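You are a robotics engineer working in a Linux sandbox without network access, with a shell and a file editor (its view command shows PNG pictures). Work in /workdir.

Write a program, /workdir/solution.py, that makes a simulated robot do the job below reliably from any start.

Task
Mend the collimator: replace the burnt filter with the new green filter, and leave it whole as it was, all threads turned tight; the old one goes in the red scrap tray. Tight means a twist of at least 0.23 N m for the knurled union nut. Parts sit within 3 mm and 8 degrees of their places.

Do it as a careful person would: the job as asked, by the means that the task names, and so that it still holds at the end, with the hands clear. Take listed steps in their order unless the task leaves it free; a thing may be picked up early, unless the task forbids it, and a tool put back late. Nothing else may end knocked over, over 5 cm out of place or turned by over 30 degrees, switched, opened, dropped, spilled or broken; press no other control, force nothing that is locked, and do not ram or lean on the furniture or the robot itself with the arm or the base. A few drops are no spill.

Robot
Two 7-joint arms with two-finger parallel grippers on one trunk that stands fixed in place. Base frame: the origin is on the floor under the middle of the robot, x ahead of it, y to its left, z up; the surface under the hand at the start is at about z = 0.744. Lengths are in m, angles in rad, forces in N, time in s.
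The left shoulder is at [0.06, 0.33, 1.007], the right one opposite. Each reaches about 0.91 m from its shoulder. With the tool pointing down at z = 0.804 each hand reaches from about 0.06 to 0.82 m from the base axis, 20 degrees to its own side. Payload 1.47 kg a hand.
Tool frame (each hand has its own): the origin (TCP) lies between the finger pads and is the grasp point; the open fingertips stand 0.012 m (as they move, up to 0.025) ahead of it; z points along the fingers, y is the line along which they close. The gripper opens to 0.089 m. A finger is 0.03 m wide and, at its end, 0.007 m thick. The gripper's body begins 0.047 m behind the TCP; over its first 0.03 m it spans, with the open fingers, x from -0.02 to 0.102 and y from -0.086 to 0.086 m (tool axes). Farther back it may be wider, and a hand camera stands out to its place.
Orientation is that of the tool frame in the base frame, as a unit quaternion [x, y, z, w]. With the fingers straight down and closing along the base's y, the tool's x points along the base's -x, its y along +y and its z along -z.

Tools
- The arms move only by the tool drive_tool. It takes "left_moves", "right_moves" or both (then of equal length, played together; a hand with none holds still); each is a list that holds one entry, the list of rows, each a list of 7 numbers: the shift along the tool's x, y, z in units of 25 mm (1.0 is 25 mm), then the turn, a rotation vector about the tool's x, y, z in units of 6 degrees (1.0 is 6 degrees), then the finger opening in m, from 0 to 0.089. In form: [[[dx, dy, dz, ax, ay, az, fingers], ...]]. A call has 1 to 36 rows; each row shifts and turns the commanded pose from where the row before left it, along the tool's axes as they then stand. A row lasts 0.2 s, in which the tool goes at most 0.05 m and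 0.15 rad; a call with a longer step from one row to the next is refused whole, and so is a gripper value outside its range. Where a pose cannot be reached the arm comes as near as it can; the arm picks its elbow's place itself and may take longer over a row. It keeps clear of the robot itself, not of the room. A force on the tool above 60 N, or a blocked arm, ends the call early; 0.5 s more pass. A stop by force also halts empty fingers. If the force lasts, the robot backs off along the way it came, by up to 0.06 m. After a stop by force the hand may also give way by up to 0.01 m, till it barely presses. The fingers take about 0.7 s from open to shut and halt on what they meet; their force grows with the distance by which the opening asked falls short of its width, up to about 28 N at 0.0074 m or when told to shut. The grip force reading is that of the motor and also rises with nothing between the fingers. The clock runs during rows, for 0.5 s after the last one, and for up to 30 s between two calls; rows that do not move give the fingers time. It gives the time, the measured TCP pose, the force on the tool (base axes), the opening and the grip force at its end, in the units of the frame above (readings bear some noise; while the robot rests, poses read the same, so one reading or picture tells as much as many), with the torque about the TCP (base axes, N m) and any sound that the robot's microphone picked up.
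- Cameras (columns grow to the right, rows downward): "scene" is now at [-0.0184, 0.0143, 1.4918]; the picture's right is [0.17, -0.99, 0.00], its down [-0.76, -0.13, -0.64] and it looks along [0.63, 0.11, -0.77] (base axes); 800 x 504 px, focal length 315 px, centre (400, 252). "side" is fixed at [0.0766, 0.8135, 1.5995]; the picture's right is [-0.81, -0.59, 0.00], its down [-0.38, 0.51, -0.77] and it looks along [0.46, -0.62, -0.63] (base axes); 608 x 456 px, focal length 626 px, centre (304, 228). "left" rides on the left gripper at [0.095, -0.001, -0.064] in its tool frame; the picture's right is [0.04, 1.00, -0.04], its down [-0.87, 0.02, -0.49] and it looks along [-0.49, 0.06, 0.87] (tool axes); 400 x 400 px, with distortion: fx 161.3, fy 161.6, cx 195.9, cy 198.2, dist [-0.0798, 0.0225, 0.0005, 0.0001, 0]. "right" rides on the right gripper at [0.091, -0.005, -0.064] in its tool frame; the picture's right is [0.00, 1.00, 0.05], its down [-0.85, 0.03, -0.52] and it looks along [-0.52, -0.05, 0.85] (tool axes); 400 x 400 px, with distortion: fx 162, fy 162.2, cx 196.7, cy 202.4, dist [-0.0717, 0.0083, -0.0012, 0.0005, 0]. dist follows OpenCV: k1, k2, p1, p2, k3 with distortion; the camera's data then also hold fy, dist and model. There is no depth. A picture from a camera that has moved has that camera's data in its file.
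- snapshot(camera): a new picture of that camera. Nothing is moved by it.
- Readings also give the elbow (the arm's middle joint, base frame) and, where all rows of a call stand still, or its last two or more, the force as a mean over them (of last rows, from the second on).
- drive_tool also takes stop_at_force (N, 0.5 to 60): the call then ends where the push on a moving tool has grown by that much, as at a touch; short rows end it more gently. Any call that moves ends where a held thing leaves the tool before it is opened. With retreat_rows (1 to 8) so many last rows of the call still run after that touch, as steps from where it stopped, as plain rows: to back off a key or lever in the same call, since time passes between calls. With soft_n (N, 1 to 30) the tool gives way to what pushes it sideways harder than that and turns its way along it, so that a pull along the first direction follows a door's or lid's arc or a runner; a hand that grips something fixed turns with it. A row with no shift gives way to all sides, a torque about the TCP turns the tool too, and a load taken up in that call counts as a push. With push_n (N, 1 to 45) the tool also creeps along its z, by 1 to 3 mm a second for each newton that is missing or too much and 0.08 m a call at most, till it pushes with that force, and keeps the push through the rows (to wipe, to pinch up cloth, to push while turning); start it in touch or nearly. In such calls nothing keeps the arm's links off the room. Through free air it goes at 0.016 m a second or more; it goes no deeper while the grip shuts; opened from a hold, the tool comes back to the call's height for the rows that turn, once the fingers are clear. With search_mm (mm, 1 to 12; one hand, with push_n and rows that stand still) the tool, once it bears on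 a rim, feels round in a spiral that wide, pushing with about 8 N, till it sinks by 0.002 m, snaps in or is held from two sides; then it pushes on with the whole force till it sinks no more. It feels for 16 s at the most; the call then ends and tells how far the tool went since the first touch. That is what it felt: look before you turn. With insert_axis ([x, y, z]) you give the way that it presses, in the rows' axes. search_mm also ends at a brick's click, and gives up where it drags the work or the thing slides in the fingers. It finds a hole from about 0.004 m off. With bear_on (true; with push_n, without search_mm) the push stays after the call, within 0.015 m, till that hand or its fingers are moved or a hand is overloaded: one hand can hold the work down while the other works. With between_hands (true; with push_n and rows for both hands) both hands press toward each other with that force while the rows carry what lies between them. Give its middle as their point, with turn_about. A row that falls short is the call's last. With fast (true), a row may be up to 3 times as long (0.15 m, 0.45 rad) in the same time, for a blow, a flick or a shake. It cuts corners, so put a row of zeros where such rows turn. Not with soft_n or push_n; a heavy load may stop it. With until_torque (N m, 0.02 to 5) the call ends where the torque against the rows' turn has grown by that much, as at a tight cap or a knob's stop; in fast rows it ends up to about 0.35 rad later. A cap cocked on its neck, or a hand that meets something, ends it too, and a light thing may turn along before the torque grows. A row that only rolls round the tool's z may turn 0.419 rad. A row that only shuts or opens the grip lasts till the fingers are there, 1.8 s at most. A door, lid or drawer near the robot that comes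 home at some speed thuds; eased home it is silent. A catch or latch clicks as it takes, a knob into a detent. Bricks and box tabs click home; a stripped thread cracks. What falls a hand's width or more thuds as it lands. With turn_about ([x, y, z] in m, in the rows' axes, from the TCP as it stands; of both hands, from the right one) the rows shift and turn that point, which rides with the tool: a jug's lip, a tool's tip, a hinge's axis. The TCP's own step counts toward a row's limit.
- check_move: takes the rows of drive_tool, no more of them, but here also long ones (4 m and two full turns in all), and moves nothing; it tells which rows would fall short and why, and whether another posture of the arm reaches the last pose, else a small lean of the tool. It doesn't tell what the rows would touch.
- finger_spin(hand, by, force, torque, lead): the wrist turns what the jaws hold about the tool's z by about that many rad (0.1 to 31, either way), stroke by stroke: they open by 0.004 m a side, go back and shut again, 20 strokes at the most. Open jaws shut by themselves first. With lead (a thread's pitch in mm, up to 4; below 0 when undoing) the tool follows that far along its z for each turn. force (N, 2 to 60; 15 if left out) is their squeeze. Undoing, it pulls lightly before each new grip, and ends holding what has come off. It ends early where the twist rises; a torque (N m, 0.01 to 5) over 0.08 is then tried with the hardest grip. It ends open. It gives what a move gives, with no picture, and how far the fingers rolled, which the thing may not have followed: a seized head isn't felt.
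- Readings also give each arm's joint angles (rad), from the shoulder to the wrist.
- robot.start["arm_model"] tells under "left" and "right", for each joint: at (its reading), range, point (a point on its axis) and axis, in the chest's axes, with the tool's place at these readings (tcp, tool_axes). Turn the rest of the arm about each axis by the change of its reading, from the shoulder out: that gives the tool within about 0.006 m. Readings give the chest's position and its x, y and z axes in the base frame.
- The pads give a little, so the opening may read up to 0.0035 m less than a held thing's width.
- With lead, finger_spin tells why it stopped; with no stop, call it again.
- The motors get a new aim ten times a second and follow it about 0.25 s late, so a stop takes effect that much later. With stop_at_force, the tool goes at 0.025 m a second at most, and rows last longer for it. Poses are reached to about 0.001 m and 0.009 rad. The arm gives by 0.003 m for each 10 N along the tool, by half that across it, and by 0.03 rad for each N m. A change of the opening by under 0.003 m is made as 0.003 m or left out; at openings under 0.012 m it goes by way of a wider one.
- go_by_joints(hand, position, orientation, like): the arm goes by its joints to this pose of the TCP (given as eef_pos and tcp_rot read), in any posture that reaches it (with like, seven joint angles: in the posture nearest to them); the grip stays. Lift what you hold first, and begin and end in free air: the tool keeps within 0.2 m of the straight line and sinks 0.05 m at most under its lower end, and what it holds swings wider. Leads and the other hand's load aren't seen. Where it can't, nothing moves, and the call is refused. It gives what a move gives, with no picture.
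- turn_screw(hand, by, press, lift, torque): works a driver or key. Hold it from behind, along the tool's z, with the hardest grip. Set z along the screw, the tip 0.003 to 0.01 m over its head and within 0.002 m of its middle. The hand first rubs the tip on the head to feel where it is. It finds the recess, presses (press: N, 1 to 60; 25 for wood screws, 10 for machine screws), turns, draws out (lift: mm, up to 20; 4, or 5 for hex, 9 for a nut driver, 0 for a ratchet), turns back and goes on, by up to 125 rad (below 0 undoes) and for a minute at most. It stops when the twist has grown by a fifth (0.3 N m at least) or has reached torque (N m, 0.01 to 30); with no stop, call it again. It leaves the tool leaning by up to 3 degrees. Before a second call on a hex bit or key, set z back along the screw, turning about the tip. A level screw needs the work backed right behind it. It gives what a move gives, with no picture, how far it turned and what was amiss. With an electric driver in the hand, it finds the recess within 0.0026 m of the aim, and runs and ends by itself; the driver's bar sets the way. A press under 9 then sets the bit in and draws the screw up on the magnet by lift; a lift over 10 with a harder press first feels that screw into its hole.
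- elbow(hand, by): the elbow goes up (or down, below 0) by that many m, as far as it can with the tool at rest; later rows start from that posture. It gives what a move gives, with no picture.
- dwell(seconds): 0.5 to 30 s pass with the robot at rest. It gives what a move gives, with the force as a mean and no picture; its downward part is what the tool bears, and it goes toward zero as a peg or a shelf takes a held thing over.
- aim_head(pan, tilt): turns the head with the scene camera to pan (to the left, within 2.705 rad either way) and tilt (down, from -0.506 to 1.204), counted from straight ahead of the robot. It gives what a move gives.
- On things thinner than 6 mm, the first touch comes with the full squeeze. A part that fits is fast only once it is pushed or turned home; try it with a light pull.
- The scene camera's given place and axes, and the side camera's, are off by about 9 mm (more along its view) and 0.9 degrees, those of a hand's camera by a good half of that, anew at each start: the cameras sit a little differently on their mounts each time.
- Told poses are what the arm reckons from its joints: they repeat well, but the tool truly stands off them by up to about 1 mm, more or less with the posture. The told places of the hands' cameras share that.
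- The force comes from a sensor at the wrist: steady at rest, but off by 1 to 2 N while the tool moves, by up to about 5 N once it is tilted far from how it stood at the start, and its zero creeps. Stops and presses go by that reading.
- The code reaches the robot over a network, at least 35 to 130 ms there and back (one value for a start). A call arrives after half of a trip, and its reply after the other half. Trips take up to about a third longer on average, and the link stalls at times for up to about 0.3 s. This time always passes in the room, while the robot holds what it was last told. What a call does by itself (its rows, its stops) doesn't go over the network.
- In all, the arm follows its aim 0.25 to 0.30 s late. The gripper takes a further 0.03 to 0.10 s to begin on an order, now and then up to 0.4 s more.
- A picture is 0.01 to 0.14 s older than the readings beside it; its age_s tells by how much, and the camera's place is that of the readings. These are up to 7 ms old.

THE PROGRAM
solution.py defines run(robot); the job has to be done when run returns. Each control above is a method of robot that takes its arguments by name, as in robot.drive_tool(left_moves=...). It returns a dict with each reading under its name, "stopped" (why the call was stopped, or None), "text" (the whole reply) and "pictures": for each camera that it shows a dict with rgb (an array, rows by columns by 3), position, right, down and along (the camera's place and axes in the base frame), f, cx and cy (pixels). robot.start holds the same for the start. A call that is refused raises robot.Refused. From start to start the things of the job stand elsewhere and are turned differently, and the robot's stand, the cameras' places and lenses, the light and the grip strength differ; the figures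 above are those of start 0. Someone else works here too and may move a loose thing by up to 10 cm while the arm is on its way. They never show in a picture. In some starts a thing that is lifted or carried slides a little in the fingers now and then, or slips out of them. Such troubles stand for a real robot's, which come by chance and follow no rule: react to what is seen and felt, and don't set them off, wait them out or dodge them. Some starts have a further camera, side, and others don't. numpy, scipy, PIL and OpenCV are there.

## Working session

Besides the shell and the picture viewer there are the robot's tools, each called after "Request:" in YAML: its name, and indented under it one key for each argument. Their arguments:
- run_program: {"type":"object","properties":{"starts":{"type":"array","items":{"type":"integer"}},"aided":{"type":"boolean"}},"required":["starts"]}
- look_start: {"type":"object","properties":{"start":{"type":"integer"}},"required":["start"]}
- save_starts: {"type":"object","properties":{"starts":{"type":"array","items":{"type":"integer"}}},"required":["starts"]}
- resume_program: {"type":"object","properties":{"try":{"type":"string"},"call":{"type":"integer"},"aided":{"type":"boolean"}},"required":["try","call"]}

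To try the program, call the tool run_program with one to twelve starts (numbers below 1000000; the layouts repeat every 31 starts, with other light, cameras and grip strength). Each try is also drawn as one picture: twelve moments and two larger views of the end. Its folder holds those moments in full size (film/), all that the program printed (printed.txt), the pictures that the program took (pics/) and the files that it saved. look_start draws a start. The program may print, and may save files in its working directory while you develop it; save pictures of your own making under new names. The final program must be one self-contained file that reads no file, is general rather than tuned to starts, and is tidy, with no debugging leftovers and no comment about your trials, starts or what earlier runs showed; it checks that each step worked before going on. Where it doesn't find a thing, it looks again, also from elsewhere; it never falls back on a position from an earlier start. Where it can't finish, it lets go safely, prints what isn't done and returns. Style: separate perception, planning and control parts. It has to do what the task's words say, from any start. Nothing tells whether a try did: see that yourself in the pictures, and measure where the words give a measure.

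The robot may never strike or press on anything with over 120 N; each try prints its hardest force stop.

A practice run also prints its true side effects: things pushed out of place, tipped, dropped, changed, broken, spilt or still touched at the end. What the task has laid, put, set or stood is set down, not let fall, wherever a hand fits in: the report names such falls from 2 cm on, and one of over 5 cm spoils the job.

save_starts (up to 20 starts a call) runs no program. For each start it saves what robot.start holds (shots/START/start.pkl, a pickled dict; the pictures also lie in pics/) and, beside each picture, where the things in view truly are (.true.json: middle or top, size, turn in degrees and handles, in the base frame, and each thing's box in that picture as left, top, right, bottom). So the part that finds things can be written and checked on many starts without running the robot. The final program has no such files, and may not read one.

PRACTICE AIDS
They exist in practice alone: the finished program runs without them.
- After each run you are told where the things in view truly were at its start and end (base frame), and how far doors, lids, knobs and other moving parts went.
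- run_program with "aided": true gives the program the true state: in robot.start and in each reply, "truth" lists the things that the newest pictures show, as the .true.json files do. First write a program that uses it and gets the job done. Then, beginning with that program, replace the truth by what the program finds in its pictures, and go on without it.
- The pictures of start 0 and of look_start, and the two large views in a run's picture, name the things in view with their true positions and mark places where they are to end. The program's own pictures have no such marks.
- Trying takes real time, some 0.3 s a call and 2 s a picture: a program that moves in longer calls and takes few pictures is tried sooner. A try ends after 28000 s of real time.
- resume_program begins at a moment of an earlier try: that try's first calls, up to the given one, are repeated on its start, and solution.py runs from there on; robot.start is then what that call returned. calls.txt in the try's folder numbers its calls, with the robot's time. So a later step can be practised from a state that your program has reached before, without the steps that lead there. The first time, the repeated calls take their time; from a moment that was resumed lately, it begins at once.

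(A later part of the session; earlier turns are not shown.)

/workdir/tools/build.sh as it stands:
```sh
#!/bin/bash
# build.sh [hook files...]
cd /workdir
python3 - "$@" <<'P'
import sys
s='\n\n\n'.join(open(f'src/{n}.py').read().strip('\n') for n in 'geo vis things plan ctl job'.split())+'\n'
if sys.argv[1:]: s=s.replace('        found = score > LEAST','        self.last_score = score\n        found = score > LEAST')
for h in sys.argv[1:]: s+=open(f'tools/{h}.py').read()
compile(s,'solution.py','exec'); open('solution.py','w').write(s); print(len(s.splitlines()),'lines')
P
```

```bash
cd /workdir && cat src/plan.py
```

```text
# ======================================================================================================================
# Planning
# ======================================================================================================================

REACH = 0.627
MAX_ROLL = 2.6
ROLLS = np.linspace(-2.4, 2.4, 17)
TILTS = (0.0, 0.17, 0.34, 0.5)
RIGHTING_TILTS = np.arange(-0.75, 1.1, 0.15)
HOVER = 0.04
JAW_ROOM = 0.018
DRAG_LENGTH, DRAG_COST = 0.03, 9.5

Choice = namedtuple("Choice", "cost pose")
Transfer = namedtuple("Transfer", "cost arm grasp goal")
Drag = namedtuple("Drag", "cost arm touch shift")
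Strokes = namedtuple("Strokes", "cost arm tilt span")
NO_CHOICE = Choice(np.inf, None)


def cheapest(choices, default=NO_CHOICE):
    return min(choices, key=lambda choice: choice.cost, default=default)


def awkwardness(tilt):
    """The cost of a tilt; it is higher for one that lowers the camera toward the table."""
    return max(0.8 * tilt, -1.5 * tilt) + 3.5 * tilt ** 4


def misfit(part, lean):
    """The cost of letting go of a part at a lean: it rocks upright, may just do so, ends lying or stays upside down."""
    if lean < 1.4 * part.shape.safe_lean:
        return (lean > 0.01) + 1.5 * (lean / part.shape.safe_lean) ** 4
    return 16 + 6 * abs(lean - np.pi / 2) + 10 * (lean > 2.1)


def wrist_of(arm, pose):
    """The wrist lies behind the TCP and beside the tool's axis, toward the shoulder."""
    back = pose.p - 0.247 * pose.R[:, 2]
    return back + 0.076 * pose.R[:, :2] @ unit((arm.shoulder - back) @ pose.R[:, :2])


def reaches(arm, pose):
    return np.linalg.norm(wrist_of(arm, pose) - arm.shoulder) <= REACH


def within_reach(arm, pose):
    for _ in range(200):
        if reaches(arm, pose):
            break
        pose = Pose(pose.p - 0.002 * toward(arm.outward(pose.p)), pose.R)
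    return pose


def clearance(pose, opening, points):
    """Distance from the gripper to the nearest of the points; below 0 if one is inside it."""
    half, tip = opening / 2, tip_ahead(opening)
    spans = np.array([[(-0.016, 0.016), (-1, half + 0.011), (-0.05, tip)],
                      [(-0.019, 0.019), (-1, half + 0.026), (-0.05, tip - 0.033)],
                      [(-0.019, 0.019), (-1, half + 0.042), (-0.08, -0.028)],
                      [(-0.025, 0.108), (-1, 0.055), (-0.25, -0.047)],
                      [(-0.05, 0.12), (-1, 0.06), (-0.25, -0.075)],
                      [(-0.09, 0.09), (-1, 0.09), (-0.33, -0.19)]])
    local = (points - pose.p) @ pose.R
    local[:, 1] = np.abs(local[:, 1])
    return np.maximum(spans[:, None, :, 0] - local, local - spans[:, None, :, 1]).max(2).min(initial=1.0)


def jaws_clear(part, held):
    """Whether the jaws shut on a part without meeting a wider piece of it first."""
    points, gap = placed(part.points, part.squeezed(held)), part.gap(held)
    return clearance(Pose(np.zeros(3), np.eye(3)), gap, points[points[:, 1] > gap / 2 + 0.001]) > 0.001


def between(arm, start, goal, step, swing_step):
    """Even steps to a pose. The tool rolls the way round that keeps its last joint in range."""
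    ends = []
    for pose in (start, goal):
        swing, heading = split_axes(pose.R)
        middle = arm.outward(pose.p) + (arm.roll if np.allclose(pose.R, arm.aim.R, atol=0.1) else 0)
        ends.append(np.array([*pose.p, *swing, middle + wrap(heading - middle)]))
    change = ends[1] - ends[0]
    count = 1 + int(max(np.linalg.norm(change[:3]) / step, (np.linalg.norm(change[3:6]) + abs(change[6])) / swing_step))
    return [Pose(x[:3], turn(x[3:6]) @ tool_axes(x[6])) for x in np.linspace(*ends, count + 1)[1:]]


class Planner:
    """Chooses arms, grasps, parking places, viewpoints and ways."""

    def __init__(self, scene, arms):
        self.scene, self.arms = scene, arms
        self.shunned = []  # poses that have failed

    def next_move(self):
        """The part that has to be moved next and its goal, or none if the job is done."""
        scene, stack = self.scene, self.scene.stack
        perched = list(filter(scene.aloft, scene.loose))
        if perched or not scene.wanted or stack != scene.wanted[:scene.sound_layers]:
            top = (stack + perched)[-1]
            return top, scene.tray if top is scene.old else scene.board
        if scene.tray.beyond(scene.old.middle) > -0.01:
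            return scene.old, scene.tray
        return (scene.wanted[len(stack)], scene.plate) if stack != scene.wanted else None

    def obstacles(self, spare=()):
        """Points on the known things, and points on whatever may stand beyond the free table."""
        scene = self.scene
        edge = np.linspace(-0.5, 0.5, 9)
        rim = np.vstack([box(edge, (-0.5, 0.5), (1,)), box((-0.5, 0.5), edge, (1,))])
        known = [placed(part.points[::3], part.pose) for part in scene.parts if part.pose and part not in spare]
        known += [placed(rim * slab.size - 0.003 * UP, slab.pose) for slab in (scene.plate, scene.tray) if slab.pose]
        if scene.plate.pose and scene.plate not in spare:
            known.append(placed(BOSS[::3] * scene.scale, scene.plate.pose))
        unknown = [np.insert(scene.strangers, 2, scene.table + z, 1) for z in (0.03, 0.07, 0.12, 0.18)]
        return np.vstack(known + [np.zeros((0, 3))]), np.vstack(unknown)

    def straying(self, arm, pose):
        """How far the forearm's end, which bulges outward, gets low beside the slabs, where tall bottles may stand."""
        wrist = wrist_of(arm, pose)
        edge = max(arm.sense * slab.pose.p[1] + np.abs(slab.pose.R[1]) @ slab.size / 2 for slab in self.scene.slabs)
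        return max(0, arm.sense * wrist[1] + 0.045 - edge) * (wrist[2] < self.scene.table + 0.33)

    def rate(self, arm, pose, opening, obstacles, lift=HOVER + 0.02):
        """A pose with its cost: infinite if it can't be taken or left upward, higher the nearer it comes to things."""
        camera_end = placed([0.115, 0, -0.047], pose)
        roll = wrap(split_axes(pose.R)[1] - arm.outward(pose.p))
        if not (reaches(arm, pose) and reaches(arm, raised(pose, lift))) or abs(roll) > MAX_ROLL \
                or camera_end[2] < self.scene.level(camera_end, 0.05) + 0.006:
            return NO_CHOICE
        known, unknown = (clearance(pose, opening, points) for points in obstacles)
        if known < 0.002:
            return NO_CHOICE
        failures = sum(1 + 5 * (pose.R[:, 1] @ bad.R[:, 1]) ** 4 + 3 * (np.trace(pose.R.T @ bad.R) > 2.8)
                       for bad in self.shunned if apart(pose.p, bad.p) < 0.03)
        nearness = 100 * max(0, 0.016 - known) + 60 * max(0, 0.012 - unknown) + 400 * max(0, -0.005 - unknown)
        return Choice(nearness + 80 * self.straying(arm, pose) + 0.03 * roll ** 2 + failures, pose)

    def grasp(self, part, pose, heading, tilt, off_centre=0.0):
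        """Tool pose that pinches a part, with the fingertips clear of what it rests on."""
        R = tool_axes(heading, tilt)
        gap = part.gap(relative(Pose(pose.p, R), pose))
        tip = part.pinch_point(pose) + part.bite * R[:, 2] + off_centre * R[:, 0]
        half = (gap + JAW_ROOM) / 2 + 0.007
        corners = placed(box((-0.015, 0.015), (-half, half), (0,)), Pose(tip, R))
        floors = np.array([self.scene.level(corner, 0.002) for corner in corners])
        if lean_of(pose) < 0.01 or self.scene.aloft(part):
            floors = np.maximum(floors, placed(part.points, pose)[:, 2].min() + SPIGOT * self.scene.scale)
        lack = max(0, floors.max() + 0.0015 - corners[:, 2].min())
        aside = np.clip(lack / 0.005, 0, 1) * np.clip(0.018 * np.sin(tilt), -0.009, 0.009) * R[:, 0] * (not off_centre)
        return Pose(tip + aside + max(0, lack - aside[2]) * UP - tip_ahead(gap) * R[:, 2], R)

    def grasps(self, arm, part):
        """The best grasp for each angle that the part's axis can have in the jaws."""
        scene, along = self.scene, bearing(part.pose.R[:, 2])
        obstacles = self.obstacles([part] + (scene.stack + [scene.plate] if scene.aloft(part) else []))

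        def rated(heading, tilt, extra=0.0):
            for off_centre in (0, 0.005, -0.005, 0.009, -0.009):
                pose = self.grasp(part, part.pose, heading, tilt, off_centre)
                held = relative(pose, part.pose)
                beside, _, ahead = (part.pinch_point(part.pose) - pose.p) @ pose.R
                depth = tip_ahead(part.gap(held)) - ahead + 0.003 * (lean_of(part.pose) < 0.7)
                bite = min(depth, 0.03 - 2 * abs(beside))
                if bite < 0 or not jaws_clear(part, held):
                    continue
                choice = self.rate(arm, pose, part.gap(held) + JAW_ROOM, obstacles)
                if choice.pose:
                    return Choice(choice.cost + extra + 600 * max(0, 0.005 - bite) + 200 * abs(off_centre), pose)
            return NO_CHOICE

        if abs(part.pose.R[2, 2]) > 0.9999:
            found = [cheapest(rated(arm.outward(part.middle) + roll, tilt) for roll in ROLLS)
                     for tilt in (TILTS if part.upright else RIGHTING_TILTS)]
        else:
            found = [cheapest(rated(along + way + skew, tilt, 4 * abs(skew)) for skew in (0, -0.3, 0.3))
                     for way, tilt in product((0, np.pi), RIGHTING_TILTS)]
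        if abs(part.pose.R[2, 2]) < 0.35:
            found += [rated(along + way, tilt, 6) for way, tilt in product((-np.pi / 2, np.pi / 2), TILTS)]
        return [choice for choice in found if choice.pose]

    def dragging(self, part):
        """How to draw a part toward free room under the shut fingertips, if it is too hemmed in to be grasped."""
        scene, obstacles, points = self.scene, self.obstacles([part]), placed(part.points, part.pose)
        grasping = cheapest(choice for arm in self.arms for choice in self.grasps(arm, part)).cost
        if grasping < DRAG_COST or scene.aloft(part):
            return None

        def room(shift):
            moved = [Pose(part.pose.p + share * shift, part.pose.R) for share in (0.25, 0.5, 0.75, 1)]
            return sum(apart(np.vstack(obstacles)[:, None], placed(part.points[::6], pose)).min(initial=0.025)
                       + 3 * min(0, scene.float_height(part, pose)) - 0.1 * pose.p[0] for pose in moved)

        shift = max((DRAG_LENGTH * toward(angle) for angle in DIRECTIONS), key=room)
        top, options = points[points[:, 2] > points[:, 2].max() - 0.002].mean(0) - 0.006 * unit(shift), []
        for arm, roll, tilt in product(self.arms, ROLLS, (0, -0.3, 0.3, -0.6, 0.6)):
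            R = tool_axes(arm.outward(top) + roll, tilt)
            touch = Pose(top - R @ [-0.015 * np.sign(tilt), 0, tip_ahead(0)], R)
            cost = sum(self.rate(arm, Pose(touch.p + step, R), 0, obstacles).cost for step in (0, shift))
            options.append(Drag(DRAG_COST + cost / 2 + 2 * abs(tilt) + 30 * abs(shift @ R[:, 1]), arm, touch, shift))
        return cheapest(options) if cheapest(options).cost < grasping else None

    def spots(self, part, goal):
        """Places on a goal (the stand, the board or the tray) for a part, with their costs."""
        scene = self.scene
        if goal is scene.plate:
            return [(0, scene.seat(part))]
        inset = 0.042 if goal is scene.tray else part.radius + 0.01
        shares = (-1, 0, 1) if goal is scene.tray else np.linspace(-1, 1, 5)
        spots = placed(box(shares, shares, (0,)) * (goal.size / 2 - inset), goal.pose)
        spots[:, 2] = goal.top
        if goal is scene.tray:
            return [(20 * apart(spot, goal.pose.p), spot) for spot in spots]
        costs = 2 * apart(spots, scene.plate.pose.p)
        for other in scene.parts:
            if other.pose and other is not part:
                room = apart(spots[:, None], placed(other.points[::3], other.pose)).min(1) - part.radius
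                costs += np.where(room < 0.015, np.inf, 4 * np.exp(-room / 0.025))
        return sorted(zip(costs, spots), key=lambda entry: entry[0])

    def placing(self, arm, part, held, goal, spots=None):
        """Best tool pose to set down a part that has the pose held in the tool, as near to upright as it can be.

        One that is left lying points toward the robot, as it is best righted from there.
        """
        scene = self.scene
        angle = np.arctan2(held.R[0, 2], -held.R[2, 2])
        weight = 1 if goal is scene.board else 0.25
        if goal is scene.plate:
            leans = [(angle, 0)]
        elif part.gap(held) != part.width:
            leans = [(tilt, np.pi / 2) for tilt in TILTS]
        else:
            best_tilt = np.clip(angle, *RIGHTING_TILTS[[0, -1]])
            leans = [(tilt, abs(wrap(tilt - angle))) for tilt in (best_tilt, *RIGHTING_TILTS)]
        tilts = [(tilt, awkwardness(tilt) + weight * misfit(part, lean)) for tilt, lean in leans]
        obstacles = self.obstacles([part] + (scene.stack + [goal] if goal is scene.plate else []))
        lift = scene.tube.height + HOVER if part is scene.nut and goal is scene.plate else HOVER + 0.02
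        best = NO_CHOICE
        for (tilt, extra), (cost, spot), roll in product(tilts, spots or self.spots(part, goal), ROLLS):
            if cost + extra < best.cost:
                pose = self.setting(part, held, tool_axes(arm.outward(spot) + roll, tilt), spot)
                rating = self.rate(arm, pose, part.gap(held) + JAW_ROOM, obstacles, lift).cost
                axis = pose.R @ held.R[:, 2]
                away = np.hypot(*axis[:2]) + axis @ toward(arm.outward(spot))
                best = cheapest([best, Choice(cost + extra + rating + 2 * weight * away, pose)])
        return best

    @staticmethod
    def setting(part, held, R, spot):
        """Tool pose with the axes R at which the held part, or else a fingertip, just rests on a spot."""
        tips = box((-0.015, 0.015), (0,), (tip_ahead(part.gap(held)),))
        lowest = (np.vstack([placed(part.points, held), tips]) @ R[2]).min()
        standing = R[2] @ held.R[:, 2] > 0.95
        return Pose(spot - at_level(R @ placed((0 if standing else part.height / 2) * UP, held), lowest), R)

    def transfer(self, part, goal, busy):
        """The best way to take a part to its goal. One that has to be righted or handed over goes to the board."""
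        scene, options = self.scene, []
        direct = goal is scene.tray or part.upright
        for stop in ([goal] if direct else []) + [scene.board]:
            for arm in self.arms:
                for cost, grasp in self.grasps(arm, part):
                    held = part.squeezed(relative(grasp, part.pose))
                    cost += awkwardness(np.arcsin(grasp.R[2, 0])) + 0.6 * (arm is not busy)
                    if cost < cheapest(options).cost:
                        spots = None if stop is goal else self.relay_spots(part, goal)
                        cost += self.placing(arm, part, held, stop, spots).cost
                        options.append(Transfer(cost, arm, grasp, stop))
            if np.isfinite(cheapest(options).cost):
                return cheapest(options)
        return None

    def relay_spots(self, part, goal):
        spots = [(cost + 10 * apart(spot, goal.pose.p), spot) for cost, spot in self.spots(part, self.scene.board)]
        return sorted(spots, key=lambda entry: entry[0])

    def span(self, arm, tilt):
        """How far to either side of outward the tool can roll with the nut."""
        nut = self.scene.nut
        pose = Pose(self.scene.seat(nut) + (0.012 - self.scene.nut_rise) * UP, np.eye(3))
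        return max([0] + [roll for roll in np.linspace(0.5, MAX_ROLL, 22)
                          if reaches(arm, self.grasp(nut, pose, arm.outward(pose.p) + roll, tilt))])

    def strokes(self):
        """The arm and tilt that turn the nut in the longest strokes and can lift it off and park it."""
        scene, nut, options = self.scene, self.scene.nut, []
        for arm, tilt in product(self.arms, TILTS):
            grasp = self.grasp(nut, nut.pose, arm.outward(nut.middle), tilt)
            span = self.span(arm, tilt)
            if span and reaches(arm, raised(grasp, scene.tube.height + HOVER)):
                parking = self.placing(arm, nut, relative(grasp, nut.pose), scene.board).cost
                options.append(Strokes(3 * tilt + 2 / span + parking, arm, tilt, span))
        return cheapest(options, None)

    def viewpoints(self, arm, point, count):
        """Poses from which the camera sees a point from near by and from directions far apart."""
        obstacles, options = self.obstacles(), []
        for roll, (tilt, back), height in product(ROLLS[2:-2], ((0, 0), (0.3, 0.01), (0.6, 0.12)), (0.08, 0.13, 0.2)):
            heading = arm.outward(point) + roll
            wish = point + height * UP - back * toward(heading)
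            pose = within_reach(arm, Pose(wish, tool_axes(heading, tilt)))
            if apart(pose.p, wish) < 0.05:
                choice = self.rate(arm, pose, 0.07, obstacles, lift=0)
                options.append(Choice(choice.cost + 10 * height, choice.pose))
        options, chosen = [option for option in options if option.pose], []

        def sight(pose):
            return unit(placed([0.093, 0, -0.064], pose) - point)

        while options and len(chosen) < count:
            chosen.append(min(options, key=lambda option: option.cost - 3 * min(
                [np.linalg.norm(sight(option.pose) - sight(pose)) for pose in chosen] or [sight(option.pose)[2]])).pose)
        return chosen

    def way(self, arm, goal, opening, load=None, held=None):
        """Corners of a way to a pose: up just far enough, across, and down."""
        known, unknown = self.obstacles([load])
        path = between(arm, arm.aim, goal, 0.02, 0.3)
        least = min(0, *(clearance(pose, opening, unknown) - 0.01 for pose in (arm.aim, goal)))

        def clear(pose):
            if load:
                points = placed(placed(load.points[::3], held), pose)
                under = known[apart(known[:, None], points).min(1) < 0.02]
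                if points[:, 2].min() < under[:, 2].max(initial=0) + 0.012:
                    return False
            return clearance(pose, opening, known) > 0.012 and clearance(pose, opening, unknown) > least

        level = max(arm.aim.p[2], goal.p[2])
        while not all(clear(Pose(at_level(pose.p, level), pose.R)) for pose in path):
            level += 0.01
        return [Pose(at_level(pose.p, level), pose.R) for pose in (arm.aim, goal) if level > pose.p[2] + 0.003] + [goal]
```

```bash
cd /workdir && cat src/things.py
```

```text
# ======================================================================================================================
# Perception: the things of the job
# ======================================================================================================================

FINGER = box((-0.01475, 0.01475), (0, 0.00725), (-0.036, 0))
FINGER_RIB = box((-0.007, 0.013), (0.004, 0.012), (-0.045, -0.014))
KNUCKLE = np.vstack([box((-0.018, 0.018), (0.002, 0.019), (-0.033,)), box((-0.018, 0.018), (0.0, 0.04), (-0.06,))])
PALM = box((-0.04, 0.035), (-0.07, 0.07), (-0.065, -0.047))


class Colour(namedtuple("Colour", "tint hue span saturation")):
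    def matches(self, rgb):
        hue, saturation, _ = cv2.cvtColor(np.float32(rgb).reshape(1, -1, 3), cv2.COLOR_RGB2HSV)[0].T
        least, most = self.saturation
        off_hue = np.abs((hue - self.hue + 180) % 360 - 180)
        return ((off_hue <= self.span) & (least <= saturation) & (saturation <= most)).reshape(rgb.shape[:-1])


DARK = Colour((-0.33, -0.33, -0.33), 0, 180, (0.0, 0.3))
CREAM = Colour((0.7, 0.4, -0.9), 48, 35, (0.06, 0.4))
RED = Colour((1.0, -0.8, -0.2), 0, 22, (0.5, 1.0))
GREEN = Colour((-0.9, 1.0, -0.3), 125, 45, (0.16, 1.0))
BLUE = Colour((-0.6, -0.4, 1.0), 222, 30, (0.25, 1.0))
BROWN = Colour((1.0, -0.2, -1.2), 20, 17, (0.22, 0.8))
BRASS = Colour((0.7, 0.4, -1.4), 40, 15, (0.4, 1.0))
STEEL = Colour(None, 0, 180, (0.0, 0.25))
BRIGHT, UNLIKE_RED = (0.33, 0.33, 0.33), (-1.0, 0.8, 0.2)

# Nominal shapes in mm: convex pieces, the width between the jaws, the height at which they pinch, how far the
# fingertips go past it, the lean (rad) from which the part rocks upright, end faces (height, outer and inner radius)
# and rows of holes. The collimator's true scale is measured.
Shape = namedtuple("Shape", "profiles width pinch bite safe_lean faces hole_rows", defaults=((), ()))
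RING = Shape([[(9, 0), (9, 3.3)], [(12.65, 3.3), (12.65, 14.9)]], 26, 10, 5, 0.55)
TUBE = Shape([[(9, 0), (9, 3)], [(12.75, 3), (12.75, 10.5)], [(6, 10.5), (6, 45), (2.7, 59.9)]], 12.5, 32, 12, 0.27)
NUT = Shape([[(21.2, 0), (21.7, 1.5), (21.7, 44), (21.25, 45.4)]], 43.6, 39, 11, 0.45,
            [(45.4, 21.25, 7.1), (0, 21.2, 17.8)], [(21.7, 14.7)])
BOSS, BOSS_RIM = lathe((17.5, 18), (15.9, 39)), lathe((15.9, 39))
NUT_RIM, BARREL = lathe((21.25, 76.5)), lathe((6, 80), (6, 104.8), (2.7, 119.7))
SEAT_HEIGHT, RING_STEP, SPIGOT, NUT_HEIGHT, THREAD_LENGTH = 0.036, 0.0119, 0.003, 0.0311, 0.00525
LEAST_SHARE = 0.45
AXES = [UP, -UP] + [np.cos(lean) * UP + np.sin(lean) * toward(2 * np.pi * k / count)
                    for lean, count in ((0.45, 6), (1.2, 10), (1.65, 18), (2.1, 12), (2.7, 6)) for k in range(count)]


class Part:
    """A round part. Its pose has the origin in the middle of its foot and z along its axis; a lost part has none."""

    def __init__(self, name, shape, colour):
        self.name, self.shape, self.colour = name, shape, colour
        self.pose = self.last_seen = None
        self.resize(1.0)

    def resize(self, scale):
        shape = self.shape
        self.pieces = [lathe(*profile) * scale for profile in shape.profiles]
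        self.faces = [(lathe((outer, z)) * scale, lathe((inner, z)) * scale) for z, outer, inner in shape.faces]
        self.hole_rows = [lathe(circle) * scale for circle in shape.hole_rows]
        self.points = np.concatenate(self.pieces)
        self.radius, _, self.height = self.points.max(0)
        self.width, self.pinch, self.bite = np.array([shape.width, shape.pinch, shape.bite]) * scale / 1000
        self.longest_slide = self.height - self.pinch + self.bite

    def lose(self):
        if self.pose:
            self.last_seen, self.pose = self.middle, None

    @property
    def middle(self):
        return placed(self.height / 2 * UP, self.pose)

    @property
    def upright(self):
        return lean_of(self.pose) < 0.01

    def pinch_point(self, pose):
        return placed((self.pinch if lean_of(pose) < 0.7 else 0.55 * self.height) * UP, pose)

    def centred(self, middle, axis):
        return Pose(middle - self.height / 2 * axis, turn(swing_to(axis)))

    def squeezed(self, held):
        """The pose in the tool that the part takes when the jaws shut on it and square it up."""
        axis = held.R[:, 2] * ([1, 0, 1] if self.gap(held) == self.width else [0, 1, 0])
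        return self.centred(placed(self.height / 2 * UP, held) * [1, 0, 1], unit(axis))

    def gap(self, held):
        """How far apart the jaws are that have the part in this pose between them, by its sides or by its ends."""
        return self.height if abs(held.R[1, 2]) > 0.75 else self.width

    def bodies(self, view, pose, tint, cover):
        bodies = [Body(view, self.pieces, pose, tint, cover)]
        for rim, hole in self.faces:
            facing = unit(view.p - placed(rim.mean(0), pose)) @ pose.R[:, 2] * (1 if rim[0, 2] else -1)
            hidden = cover if facing > 0.2 else [view.hull(self.points, pose)]
            bodies += [Body(view, [rim], pose, None, hidden), Body(view, [hole], pose, DARK.tint, hidden)]
        return bodies

    def shows(self, view, pose, cover):
        """Whether the picture has the part's colour just inside its outline."""
        _, pixels, normals = outline(Body(view, self.pieces[-2:], pose, None, cover))
        if len(pixels) < 12:
            return False
        return self.colour.matches(np.median(view.colours((pixels - 2.5 * normals)[None])[0], 0))

    def marked(self, seen, pose):
        """How much darker the wall is along its row of holes than near its other end, in views with their covers."""
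        contrasts = []
        for (view, cover), row in product(seen, self.hole_rows):
            holes, plain = placed(row, pose), placed(row * [1, 1, -1] + self.height * UP, pose)
            facing = (holes - holes.mean(0)) @ unit(view.p - holes.mean(0)) > 0.55 * self.radius
            light = np.log(view.colours(view.project([holes, plain])).sum(2) + 30)
            contrasts += list((light[1] - light[0])[facing & ~covered(view.straight(holes), cover, 0)])
        return np.clip(np.nansum(contrasts) / max(24, len(contrasts)), -0.12, 0.12) * (abs(pose.R[2, 2]) < 0.9999)


class Filter(Part):
    """A ring with a pale foil in its top."""

    def marked(self, seen, pose):
        """Above 0 if the foil shows in views that face the top in this pose, below 0 if in those that face the foot."""
        score, frame = 0, self.colour._replace(saturation=(0.3, 1.0))
        for view, _ in seen:
            facing = unit(view.p - pose.p) @ pose.R[:, 2]
            pixel = view.project(placed(0.8 * self.height * (facing > 0) * UP, pose))
            if abs(facing) > 0.5 and not frame.matches(view.colours(pixel[None, None])[0, 0]):
                score += 0.03 * np.sign(facing)
        return score


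class Slab:
    """A flat rectangular thing on the table. Its pose has the origin in the middle of its underside."""

    def __init__(self, name, colour, sides, height, wall, floor=1.0, height_play=0.0):
        self.name, self.colour, self.sides, self.floor, self.height_play = name, colour, sides, floor, height_play
        self.corners = box((-0.5, 0.5), (-0.5, 0.5), wall)
        self.size, self.pose = np.array([*sides, height]), None

    @property
    def top(self):
        """The level on which things rest."""
        return self.pose.p[2] + self.floor * self.size[2]

    def beyond(self, points):
        """How far points lie outside the edges; below 0 inside."""
        return (np.abs((points[..., :2] - self.pose.p[:2]) @ self.pose.R[:2, :2]) - self.size[:2] / 2).max(-1)

    def body(self, view, pose, size, cover):
        return Body(view, [self.corners], Pose(pose.p, pose.R * size), self.colour.tint, cover)

    def sightings(self, first, views, table):
        """Rectangles of the slab's kind in the first view, fitted in all views: (share, pose, size)."""
        hands = [view.hand() for view in views]
        for middle, sides, yaw, fill, colour in patches(first.plan(table + self.size[2]), self.colour.tint, 0.75):
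            if fill > 0.8 and self.sides[0] < min(sides) and max(sides) < self.sides[1] and self.colour.matches(colour):
                def guess(x):
                    return (Pose(at_level(middle, table) + x[:3], turn((yaw + x[3]) * UP)),
                            np.append(sides + x[4:], self.size[2]))

                x, share = fit(lambda x: [self.body(view, *guess(x), hand) for view, hand in zip(views, hands)],
                               [0.003, 0.003, 0.002 * (len(views) > 1), 0.03, 0.003, 0.003])
                if share > 0.4 and abs(x[2]) < 0.025:
                    yield (share, *guess(x))


def finger_bodies(view):
    return [Body(view, [FINGER], pose, DARK.tint, [view.hull(FINGER_RIB, pose), view.hull(KNUCKLE, pose)])
            for pose in view.fingers()]


def mount_from_fingers(views):
    """How a camera's mount has to change for the fingers to appear where they do."""
    found = []
    for start in box((-0.007, 0, 0.007), (-0.007, 0, 0.007), (0,), (0,), (0,), (0,)):
        x, share = fit(lambda x: [body for view in views for body in finger_bodies(view.remounted(start + x))],
                       [0.005] * 3 + [0.001] * 3, (12, 8, 5, 3, 2, 2))
        found.append((share, start + x))
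    return max(found, key=lambda entry: entry[0])[1]


class Scene:
    """What is known of the table and the things on it."""

    def __init__(self):
        self.table, self.scale = 0.744, 1.0
        self.plate = Slab("service stand", DARK, (0.09, 0.145), 0.018, wall=(0.13, 0.945))
        self.board = Slab("service board", CREAM, (0.11, 0.21), 0.008, wall=(1,), height_play=0.0003)
        self.tray = Slab("scrap tray", RED, (0.085, 0.145), 0.028, wall=(0.15, 1), floor=0.15, height_play=0.002)
        self.slabs = [self.plate, self.board, self.tray]
        self.nut, self.tube = Part("union nut", NUT, STEEL), Part("collimator tube", TUBE, BRASS)
        self.disc, self.old = Part("pinhole disc", RING, BLUE), Part("burnt filter", RING, BROWN)
        self.new = Filter("green filter", RING, GREEN)
        self.parts = [self.new, self.old, self.disc, self.tube, self.nut]
        self.stack = [self.old, self.disc, self.tube, self.nut]  # what is on the stand, from the bottom up
        self.sound_layers = len(self.stack)  # how many of these are known to sit right
        self.wanted = None  # the stack as it has to end, once the order of the rings has been seen
        self.nut_rise = 0.0
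        self.bare_table = np.zeros(PLAN.shape[:2], bool)
        self.strangers = np.zeros((0, 2))

    @property
    def loose(self):
        return [part for part in self.parts if part.pose and part not in self.stack]

    def seat(self, part):
        """Where the foot of a part is on the stand, or will be if it goes on next."""
        if part is self.nut:
            return self.plate.pose.p + (self.scale * NUT_HEIGHT + self.nut_rise) * UP
        layer = self.stack.index(part) if part in self.stack else len(self.stack)
        return self.plate.pose.p + self.scale * (SEAT_HEIGHT + layer * RING_STEP) * UP

    def aloft(self, part):
        """Whether a part is up on the stand's boss, in its seat or perched on what is there."""
        return bool(part.pose) and apart(part.middle, self.plate.pose.p) < 0.025 and part.middle[2] > self.table + 0.035

    def restack(self):
        for part in self.stack:
            part.pose = Pose(self.seat(part), np.eye(3))

    def unstack(self):
        part = self.stack.pop()
        self.sound_layers = min(self.sound_layers, len(self.stack))
        return part

    def level(self, point, margin=0.0):
        """Height of the surface under a point."""
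        return max([self.table] + [slab.top for slab in self.slabs if slab.beyond(point) < margin])

    def cover(self, view, behind=None, at=None):
        """Outlines of the hand and the parts, or of only those that may hide a given part."""
        def in_front(point):
            far = behind.middle if at is None else at
            return np.linalg.norm(point - view.p) < np.linalg.norm(far - view.p) or \
                apart(point, view.p) < apart(far, view.p) - 0.01 and abs(point[2] - far[2]) < 0.015

        return view.hand() + [view.hull(piece, part.pose) for part in self.parts
                              if part.pose and part is not behind and (behind is None or in_front(part.middle))
                              for piece in part.pieces[-1 if part in self.stack and self.nut in self.stack else 0:]]

    def tint(self, part, point):
        """The tint in which a part stands out at a place."""
        return UNLIKE_RED if self.tray.beyond(point) < 0 else part.colour.tint

    def discover(self, slab, views):
        """Looks for a slab that isn't known yet; tells whether it is found. The stand is known by its brass tube."""
        def has_tube(view, pose):
            barrel = pose.p + box(*[np.linspace(-0.008, 0.008, 5)] * 2, (0.09, 0.1, 0.11))
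            return BRASS.matches(view.colours(view.project(barrel)[None])).sum() > 3

        for view in reversed(views):
            found = [entry for entry in slab.sightings(view, views, self.table)
                     if slab is not self.plate or has_tube(view, entry[1])]
            if found:
                _, slab.pose, slab.size = max(found, key=lambda entry: entry[0])
                return True
        return False

    def crown(self, view, stand, cover):
        """Bodies of what is topmost on the stand."""
        if self.nut in self.stack:
            return [Body(view, [NUT_RIM], raised(stand, self.nut_rise), None, cover + [view.hull(BARREL, stand)]),
                    Body(view, [BARREL], stand, BRASS.tint, cover)]
        if self.stack:
            top = self.stack[-1]
            return top.bodies(view, Pose(at_level(stand.p, top.pose.p[2]), np.eye(3)), top.colour.tint, cover)
        return [Body(view, [BOSS_RIM], stand, BRIGHT, cover)]

    def measure(self, views_of_hands):
        """Fits the slabs, the whole collimator and the cameras' mounts together; gives the mounts' changes."""
        self.table, self.scale = self.plate.pose.p[2], self.plate.size[:2].sum() / 0.23
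        self.restack()
        covers = [[self.cover(view) for view in views] for views in views_of_hands]

        def layout(x):
            table, scale = self.table + x[0], self.scale + x[1]
            sizes = [scale * np.array([0.1195, 0.1095, 0.018]) + [x[2], x[2], 0], self.board.size + [*x[3:5], 0]]
            poses = [Pose(at_level(slab.pose.p[:2] + change[:2], table), turn(change[2] * UP) @ slab.pose.R)
                     for slab, change in zip(self.slabs, (x[5:8], x[8:11]))]
            return table, scale, list(zip(self.slabs, poses, sizes))

        def model(x):
            _, scale, slabs = layout(x)
            stand, bodies = Pose(slabs[0][1].p, scale * np.eye(3)), []
            for views, hidden, change in zip(views_of_hands, covers, x[11:].reshape(-1, 6)):
                for view, cover in zip(views, hidden):
                    view = view.remounted(change)
                    bodies += finger_bodies(view) + [slab.body(view, pose, size, cover) for slab, pose, size in slabs]
                    bodies += self.crown(view, stand, [])
            return bodies

        spread = [0.003, 0.02, 0.0003, 0.003, 0.003] + [0.003, 0.003, 0.03] * 2
        x, share = fit(model, spread + ([0.002] * 3 + [0.005] * 3) * len(views_of_hands))
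        self.table, self.scale, slabs = layout(x)
        for slab, pose, size in slabs:
            slab.pose, slab.size = pose, size
        self.tray.pose = Pose(at_level(self.tray.pose.p, self.table), self.tray.pose.R)
        for part in self.parts:
            part.resize(self.scale)
        self.restack()
        return x[11:].reshape(-1, 6), share

    def bare(self, view):
        """Cells in which a view shows the smooth table around the slabs."""
        plan = np.log(cv2.GaussianBlur(view.plan(self.table), (0, 0), 1.3) + 10)
        outside = np.min([slab.beyond(PLAN) for slab in self.slabs], 0)
        around = (outside > 0.02) & (outside < 0.05)
        change = plan - np.nanmedian(plan[around], 0)
        slope = np.linalg.norm(np.gradient(plan.mean(2)), axis=0)
        plain = (np.ptp(change, axis=2) < 0.09) & (np.abs(change.mean(2) + 0.15) < 0.4) & (slope < 0.03)
        _, labels = cv2.connectedComponents(cv2.morphologyEx(np.uint8(plain), cv2.MORPH_OPEN, np.ones((5, 5))))
        return np.isin(labels, 1 + np.flatnonzero(np.bincount(labels[around])[1:] > 0.1 * around.sum()))

    def map_strangers(self, views, spots=()):
        """Notes what isn't bare table near the work, near the spots and before them. Anything may stand there."""
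        for view in views:
            self.bare_table |= self.bare(view)
        outside = np.min([slab.beyond(PLAN) - slab.size[2] / 2 for slab in self.slabs]
                         + [apart(PLAN, part.middle[:2]) - 0.012 - part.radius for part in self.loose]
                         + [np.maximum(apart(PLAN, spot[:2]), 0.04) for spot in spots], 0)
        before = np.logical_or.accumulate(outside[:, ::-1] < 0.04, axis=1)[:, ::-1]
        free = self.bare_table & (before | (outside < 0.075)) | (outside < 0.004)
        free = cv2.morphologyEx(np.uint8(free), cv2.MORPH_CLOSE, np.ones((7, 7)))
        border = [contour[::6, 0] for contour in cv2.findContours(free, cv2.RETR_LIST, cv2.CHAIN_APPROX_NONE)[0]]
        beyond = ((free == 0) & (outside < 0.2))[::20, ::20]
        self.strangers = np.vstack([PLAN[0, 0] + CELL * np.concatenate(border), PLAN[::20, ::20][beyond]])

    def on_table(self, spot):
        """Whether a spot is on a slab or next to where bare table has been seen."""
        return self.level(spot, 0.02) > self.table or self.bare_table[apart(PLAN, spot[:2]) < 0.03].mean() > 0.2

    def track(self, slab, view):
        """Finds a known slab again, where it was or else nearby; tells whether it did."""
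        def guesses():
            yield slab.pose
            for _, pose, size in slab.sightings(view, [view], self.table):
                if np.abs(size - slab.size).max() < 0.008 and apart(pose.p, slab.pose.p) < 0.2:
                    yield pose

        cover = self.cover(view)
        for guess in guesses():
            x, share = fit(lambda x: [slab.body(view, raised(slid(guess, *x[:3]), x[3]), slab.size, cover)],
                           [0.002, 0.002, 0.02, slab.height_play])
            if share > 0.6:
                slab.pose = slid(guess, *x[:3])
                self.restack()
                if slab is self.plate and apart(view.tool.p, slab.pose.p) < 0.06:
                    self.centre_stand(view)
                return True
        return False

    def centre_stand(self, view):
        """Sets the stand's place by what is topmost on it, if enough of that is seen."""
        cover = view.hand() + [view.hull(part.points, part.pose) for part in self.loose]
        stand = Pose(self.plate.pose.p, self.scale * np.eye(3))
        x, share = fit(lambda x: self.crown(view, slid(stand, *x), cover), [0.0007, 0.0007])
        if share > 0.65:
            self.plate.pose = slid(self.plate.pose, *x)
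            self.restack()

    def follow(self, part, views, spread=(0.002, 0.002, 0.0), drops=(0,)):
        """Finds a part again within a few mm of where it is thought to be, or so far below; tells whether it did."""
        tint, seen = self.tint(part, part.middle), [(view, self.cover(view, behind=part)) for view in views]

        def bodies(pose):
            return [body for view, cover in seen for body in part.bodies(view, pose, tint, cover)]

        def fitted(drop):
            p, R = raised(part.pose, -drop)
            x, share = fit(lambda x: bodies(Pose(p + x, R)), spread)
            pose = Pose(p + x, R)
            return share * any(part.shows(view, pose, cover) for view, cover in seen) - 4 * drop, pose

        share, pose = max(map(fitted, drops), key=lambda entry: entry[0])
        if share > LEAST_SHARE:
            part.pose = pose
        return share > LEAST_SHARE

    def check_loose(self, view, spare=()):
        """Marks as lost the loose parts that should be in plain view but aren't; tells whether all are there."""
        for part in self.loose:
            whole, seen = (len(outline(Body(view, part.pieces, part.pose, None, cover))[0])
                           for cover in ([], self.cover(view, behind=part)))
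            in_view = unit(part.middle - view.p) @ view.R[:, 2] > 0.75 and apart(part.middle, view.p) < 0.16
            if part not in spare and in_view and seen > 0.8 * whole and self.tray.beyond(part.middle) > 0 \
                    and not self.follow(part, [view]):
                part.lose()
        return all(part.pose for part in self.parts)

    def check_stack(self, views):
        """Sees what is still on the stand and whether it sits right, or is only perched; the rest is marked as lost."""
        while self.stack:
            if not self.wanted and self.tube not in self.stack:
                self.sort_rings(views[0])
            top = self.stack[-1]
            miss = np.linalg.norm(top.pose.p - self.seat(top)) if self.follow(top, views, [0.002] * 3) else np.inf
            self.restack()
            if miss < 0.007:
                self.sound_layers = min(self.sound_layers, len(self.stack) - (miss > 0.0033))
                return
            self.unstack().lose()
            if self.inspect(top, views, self.seat(top), perched=True):
                return

    def sort_rings(self, view):
        """Sees which of the two rings on the open stand is the upper one, and so how the stack has to end."""
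        lower, upper = self.stack
        if lower.shows(view, upper.pose, view.hand()) and not upper.shows(view, upper.pose, view.hand()):
            self.stack.reverse()
            self.restack()
        self.wanted = [self.new if part is self.old else part for part in self.stack] + [self.tube, self.nut]

    def spots_like(self, part, views):
        """Places where a view shows a patch of a part's colour and size, the likeliest first."""
        level, longest = self.table + 0.004 + part.radius, np.hypot(2 * part.radius, part.height)
        others, found = [other.middle for other in self.parts if other.pose], []
        for view, tint in product(views, (part.colour.tint, UNLIKE_RED)):
            for middle, sides, _, _, colour in patches(view.plan(level), tint):
                if part.radius < min(sides) and max(sides) < 1.4 * longest and part.colour.matches(colour):
                    middle = at_level(middle, level)
                    if all(apart(middle, known) > 0.018 for known in found + others):
                        found.append(middle)
        return sorted(filter(self.on_table, found), key=lambda middle: apart(middle, part.last_seen))

    def spots_changed(self, part, views, earlier):
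        """Places where views differ most from earlier ones (each with its cover) from the same poses."""
        level, changes, found = self.table + 0.004 + part.radius, [], []
        for view, (old_view, old_cover) in zip(views, earlier):
            old, new = (np.log(cv2.GaussianBlur(each.plan(level), (0, 0), 0.8) + 10) for each in (old_view, view))
            new -= cv2.blur(np.nan_to_num(new - old).clip(-0.15, 0.15), (61, 61))
            change = np.maximum(new - cv2.dilate(old, None), cv2.erode(old, None) - new).max(2).clip(0, 0.1)
            pixels = view.straight(np.insert(PLAN, 2, level, 2)).reshape(-1, 2)
            change[covered(pixels, old_cover + self.cover(view), 2).reshape(change.shape)] = 0
            changes.append(cv2.GaussianBlur(np.nan_to_num(change), (0, 0), 0.6 * part.radius / CELL))
        score = np.mean(changes, 0) / (1 + (apart(PLAN, part.last_seen[:2]) / 0.3) ** 2)
        for _ in range(6):
            found.append(at_level(PLAN[np.unravel_index(score.argmax(), score.shape)], level))
            score[apart(PLAN, found[-1][:2]) < 0.045] = 0
        return list(filter(self.on_table, found))

    def float_height(self, part, pose):
        """How far a part would hang over what bears it. One that stands straight has to be borne under its middle."""
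        straight = abs(pose.R[2, 2]) > 0.9999
        return min(point[2] - (self.level(pose.p) if straight else self.level(point, -0.002))
                   for point in placed(part.points[::3], pose))

    def inspect(self, part, views, spot, perched=False):
        """Finds how a part lies near a spot, or is perched over it, from views all round; tells whether it is there."""
        seen = [(view, view.hand() if perched else self.cover(view, behind=part, at=spot)) for view in views]
        rises = spot[2] - self.table + np.linspace(0, part.height, 10) if perched else (0.001, 0.005, 0.009, 0.017)
        tint, shifts = self.tint(part, spot), box(*[np.linspace(-0.033, 0.033, 23)] * 2, rises)

        def bodies(pose):
            return [body for view, cover in seen for body in part.bodies(view, pose, tint, cover)]

        def scanned(axis):
            middle = at_level(spot, self.table - placed(part.points, part.centred(0, axis))[:, 2].min())
            shares = scan(bodies(part.centred(middle, axis)), shifts)
            return shares.max(), middle + shifts[shares.argmax()], axis

        def fitted(middle, axis):
            def guess(x):
                return part.centred(middle + x[:3], (turn(swing_to(axis)) @ turn([*x[3:], 0]))[:, 2])

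            play = 0.3 * (abs(axis[2]) < 1)
            x, share = fit(lambda x: bodies(guess(x)), [0.004] * 3 + [play] * 2, (6, 5, 4, 3, 2, 2))
            pose, gap = guess(x), 0 if perched else self.float_height(part, guess(x))
            if not any(part.shows(view, pose, cover) for view, cover in seen):
                return 0, None
            at_edge = 0 < self.board.beyond(middle + x[:3]) < part.radius
            score = share + part.marked(seen, pose) - (0.06 if at_edge else 0.2) * play - 50 * max(0, abs(gap) - 0.002)
            return score, pose if play else raised(pose, -gap)

        guesses = sorted(map(scanned, AXES), key=lambda guess: -guess[0] - 0.1 * (abs(guess[2][2]) == 1))[:7]
        score, pose = max((fitted(middle, way * axis) for _, middle, axis in guesses for way in (1, -1)),
                          key=lambda entry: entry[0])
        found = score > LEAST_SHARE + 0.13 * perched
        if found:
            part.pose = pose
        return found
```

```bash
cd /workdir && cat tools/res.sh tools/mkres.py tools/lg.sh; tools/build.sh hook
```

```text
#!/bin/bash
# res.sh RUNPREFIX : one line of steps per try
for r in /workdir/runs/$1*; do echo "$(basename $r): $(grep "STAGED\|^! \|^> pick\|^> search\|inspect\|^END\|Traceback" $r/log.txt | sed -E 's/service //g; s/collimator //g; s/union //g; s/pinhole //g; s/ filter//g; s/scrap //g; s/^> pick (\w+) \/ (.).*/\1>\2/; s/^> search (\w+)/?\1/; s/STAGED drop (\w+).*/DROP/; s/^! .*staged.*//; s/^! \w+: \w+\(.the (.{1,34}).*/!(\1)/; s/.*inspect \w+ False share 0(...).*/x\1/; s/.*inspect.*True share [01](...).*lean (.*)/[\1 \2]/; s/.*inspect.*True share [01](...).*/[\1]/; s/END real //' | paste -sd' ' | tr -s ' ' | cut -c1-${2:-600})"; done
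"""mkres.py run view [shaken] : writes tools/state.py, a hook that starts from the saved state of that view; prints the call"""
import sys,re,base64,zlib; sys.path.insert(0,'/workdir/tools')
from dev import *
run,k=sys.argv[1],int(sys.argv[2]); T=open(f'/workdir/runs/{run}/log.txt').read()
ld=lambda k: pickle.load(open(f'/workdir/runs/{run}/v{k:03d}.pkl','rb'))
st=ld(k)['state']; m=re.findall(r'< survey scale \S+ \[array\(\[(.*?)\]\), array\(\[(.*?)\]\)',T)[-1]
mounts=[[float(x)/1e3 for x in s.split(',')] for s in m]
picks=re.findall(r'> pick (\w+ \w+)',T); known='pinhole disc' in picks
order=None
if known and 'collimator tube' not in st['stack'] or 'green filter' in st['stack']:
    order=['green filter','pinhole disc'] if 'burnt filter' not in picks or picks.index('pinhole disc')<picks.index('burnt filter') else ['pinhole disc','green filter']
things={n:(p and (p[0].tolist(),p[1].tolist()),None if s is None else s.tolist()) for n,(p,s) in st['things'].items()}
open('/workdir/tools/state.py','w').write(f'''

def _survey(self):
    S = self.scene; S.table, S.scale, S.nut_rise = {float(st['table'])}, {float(st['scale'])}, {float(st['rise'])}; things = {things!r}; P = {{p.name: p for p in S.parts}}
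    for a, m in zip(self.arms, {mounts!r}): a.mount = np.array(m); a.opening = float(a.reading('grip_width')).__round__(3) if a.reading('grip_width') < .088 else .089; a.tare()
    self.arm = self.arms[{int(ld(k)['side']=='left')}]
    for t in S.slabs + S.parts:
        p, sz = things[t.name]; t.pose = p and Pose(np.array(p[0]), np.array(p[1]))
        if sz is not None: t.size = np.array(sz)
        else: t.resize(S.scale); t.last_seen = S.plate.pose.p
    S.stack = [P[n] for n in {st['stack']!r}]; S.sound_layers = len(S.stack); order = {order!r}
    S.wanted = order and [P[n] for n in order] + [S.tube, S.nut]
    for s, j in (('left', [1.133, -0.403, -0.656, 2.197, -0.251, 1.278, -2.552]), ('right', [1.655, -0.532, -1.082, 2.039, -0.469, 1.393, -2.416])): _J[s] = j
    self.arm.go(within_reach(self.arm, Pose(at_level(self.arm.aim.p, 1.0), self.arm.aim.R)))
    views = {{a: self.look_over(a, SURVEY_SPOTS) for a in sorted(self.arms, key=lambda a: a is not self.arm)}}
    S.map_strangers(sum(views.values(), [])); S.map_strangers(self.look_round(self.arm, S.plate.pose.p + .09 * UP))
    self.first_views = {{a: [(v, S.cover(v)) for v in views[a]] for a in self.arms}}
    {'self.take_stock()' if len(sys.argv)>3 else ''}
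_J = {{}}
Job.survey = _survey
def _af2(self, pose):
    self.reply = self.robot.go_by_joints(hand=self.side, position=pose.p.tolist(), orientation=Rotation.from_matrix(pose.R).as_quat().tolist(), like=_J[self.side]); self.aim = self.pose; _S['n'] += 1
Arm.go_afresh = _af2
''')
print(re.search(rf'V{k} call\d+',T)[0],order,st['stack'])
#!/bin/bash
# lg.sh RUN from-pattern nlines  : compact log
awk -v p="$2" -v n="$3" '!f && $0~p {f=1} f && n-->0' /workdir/runs/$1/log.txt | sed -E 's/ +/ /g; s/\[ /[/g; s/ \]/]/g; s/\. / /g; s/\.\]/]/g; s/ p \[[^]]* ([0-9.]+)\]/ z \1/; s/^(D[0-9]+) t[0-9]+ (.) ([a-z_]+(<[a-z_]+)?)[^ ]*/\1 \2 \3/; s/ tilt -?0.0[01]//; s/-0([] ])/0\1/g; s/service //' | cut -c1-${4:-170}
1926 lines
```

Request:
run_program:
  starts: [241,244]
  aided: true

```text
start 241: the program ran to its end; ended at 361 s after 186 calls; force stops 0; side effects: tube nut on the floor; picture: runs/037_start241/film.png
truly, at the start (base frame, m): collimator service stand middle [0.622, -0.045, 0.763], turned -135.0 degrees; green filter middle [0.641, 0.133, 0.758], turned 96.0 degrees; brass collimator tube middle [0.622, -0.045, 0.832], turned -135.0 degrees; knurled union nut middle [0.622, -0.045, 0.797], turned -135.0 degrees; red scrap tray top [0.589, -0.22, 0.748], turned 115.0 degrees; red scrap tray middle [0.589, -0.22, 0.758], turned -65.0 degrees; lint-free cloth middle [0.664, -0.552, 0.854], its own corners [[0.761, -0.612, 0.854], [0.725, -0.459, 0.855], [0.571, -0.493, 0.856], [0.607, -0.646, 0.855]], 100% lying open; alumina grit tub middle [0.382, -0.477, 0.833], turned 14.0 degrees; service board middle [0.631, 0.145, 0.747], turned -98.0 degrees; conical flask middle [0.55, 0.412, 0.816], turned -111.0 degrees; crystallising dish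 middle [0.396, -0.068, 0.76], turned -124.0 degrees; sponge middle [0.857, -0.546, 0.87]
truly, at the end (base frame, m): collimator service stand middle [0.622, -0.048, 0.763], turned -130.0 degrees; green filter middle [0.641, 0.133, 0.758], turned 96.0 degrees; blue pinhole disc middle [0.622, -0.047, 0.798], turned -130.0 degrees; brass collimator tube middle [0.622, -0.047, 0.832], turned -130.0 degrees; knurled union nut middle [0.18, 0.65, 0.025], turned 96.0 degrees; burnt filter middle [0.622, -0.047, 0.786], turned -130.0 degrees; red scrap tray top [0.589, -0.22, 0.748], turned 115.0 degrees; alumina grit tub middle [0.382, -0.477, 0.833], turned 14.0 degrees; conical flask middle [0.55, 0.412, 0.816], turned -111.0 degrees; lint-free cloth middle [0.664, -0.552, 0.854], its own corners [[0.761, -0.612, 0.854], [0.725, -0.459, 0.855], [0.571, -0.493, 0.856], [0.607, -0.646, 0.855]], 100% lying open
Trying again: the union nut slipped out.
Stopped: the union nut isn't to be found. Not done: put the burnt filter in the tray; fit the green filter; put the collimator together and tighten its nut.

start 244: the program ran to its end; ended at 532 s after 319 calls; force stops 0; side effects: none; picture: runs/037_start244/film.png
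truly, at the start (base frame, m): collimator service stand middle [0.705, 0.019, 0.751], turned -65.0 degrees; green filter middle [0.647, 0.168, 0.747], turned 103.0 degrees; brass collimator tube middle [0.705, 0.019, 0.823], turned -65.0 degrees; knurled union nut middle [0.705, 0.019, 0.786], turned -65.0 degrees; red scrap tray top [0.664, -0.218, 0.735], turned 99.0 degrees; crystallising dish middle [0.455, -0.109, 0.747], turned -105.0 degrees; bench cleaner spray middle [0.46, -0.404, 0.866], turned -16.0 degrees; lab beaker middle [0.433, 0.38, 0.779], turned 12.0 degrees; service board middle [0.607, 0.178, 0.735], turned -88.0 degrees; long-stemmed green ball middle [0.562, -0.06, 0.784], turned 20.0 degrees; red scrap tray middle [0.664, -0.218, 0.745], turned -81.0 degrees
truly, at the end (base frame, m): collimator service stand middle [0.705, 0.02, 0.751], turned -66.0 degrees; green filter middle [0.705, 0.02, 0.776], turned 57.0 degrees; blue pinhole disc middle [0.705, 0.02, 0.788], turned -67.0 degrees; brass collimator tube middle [0.705, 0.021, 0.823], turned -69.0 degrees; knurled union nut middle [0.705, 0.02, 0.786], turned -128.0 degrees; burnt filter middle [0.663, -0.216, 0.743], turned -152.0 degrees; red scrap tray top [0.664, -0.218, 0.735], turned 99.0 degrees; bench cleaner spray middle [0.46, -0.404, 0.866], turned -16.0 degrees; lab beaker middle [0.433, 0.38, 0.779], turned 12.0 degrees
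```

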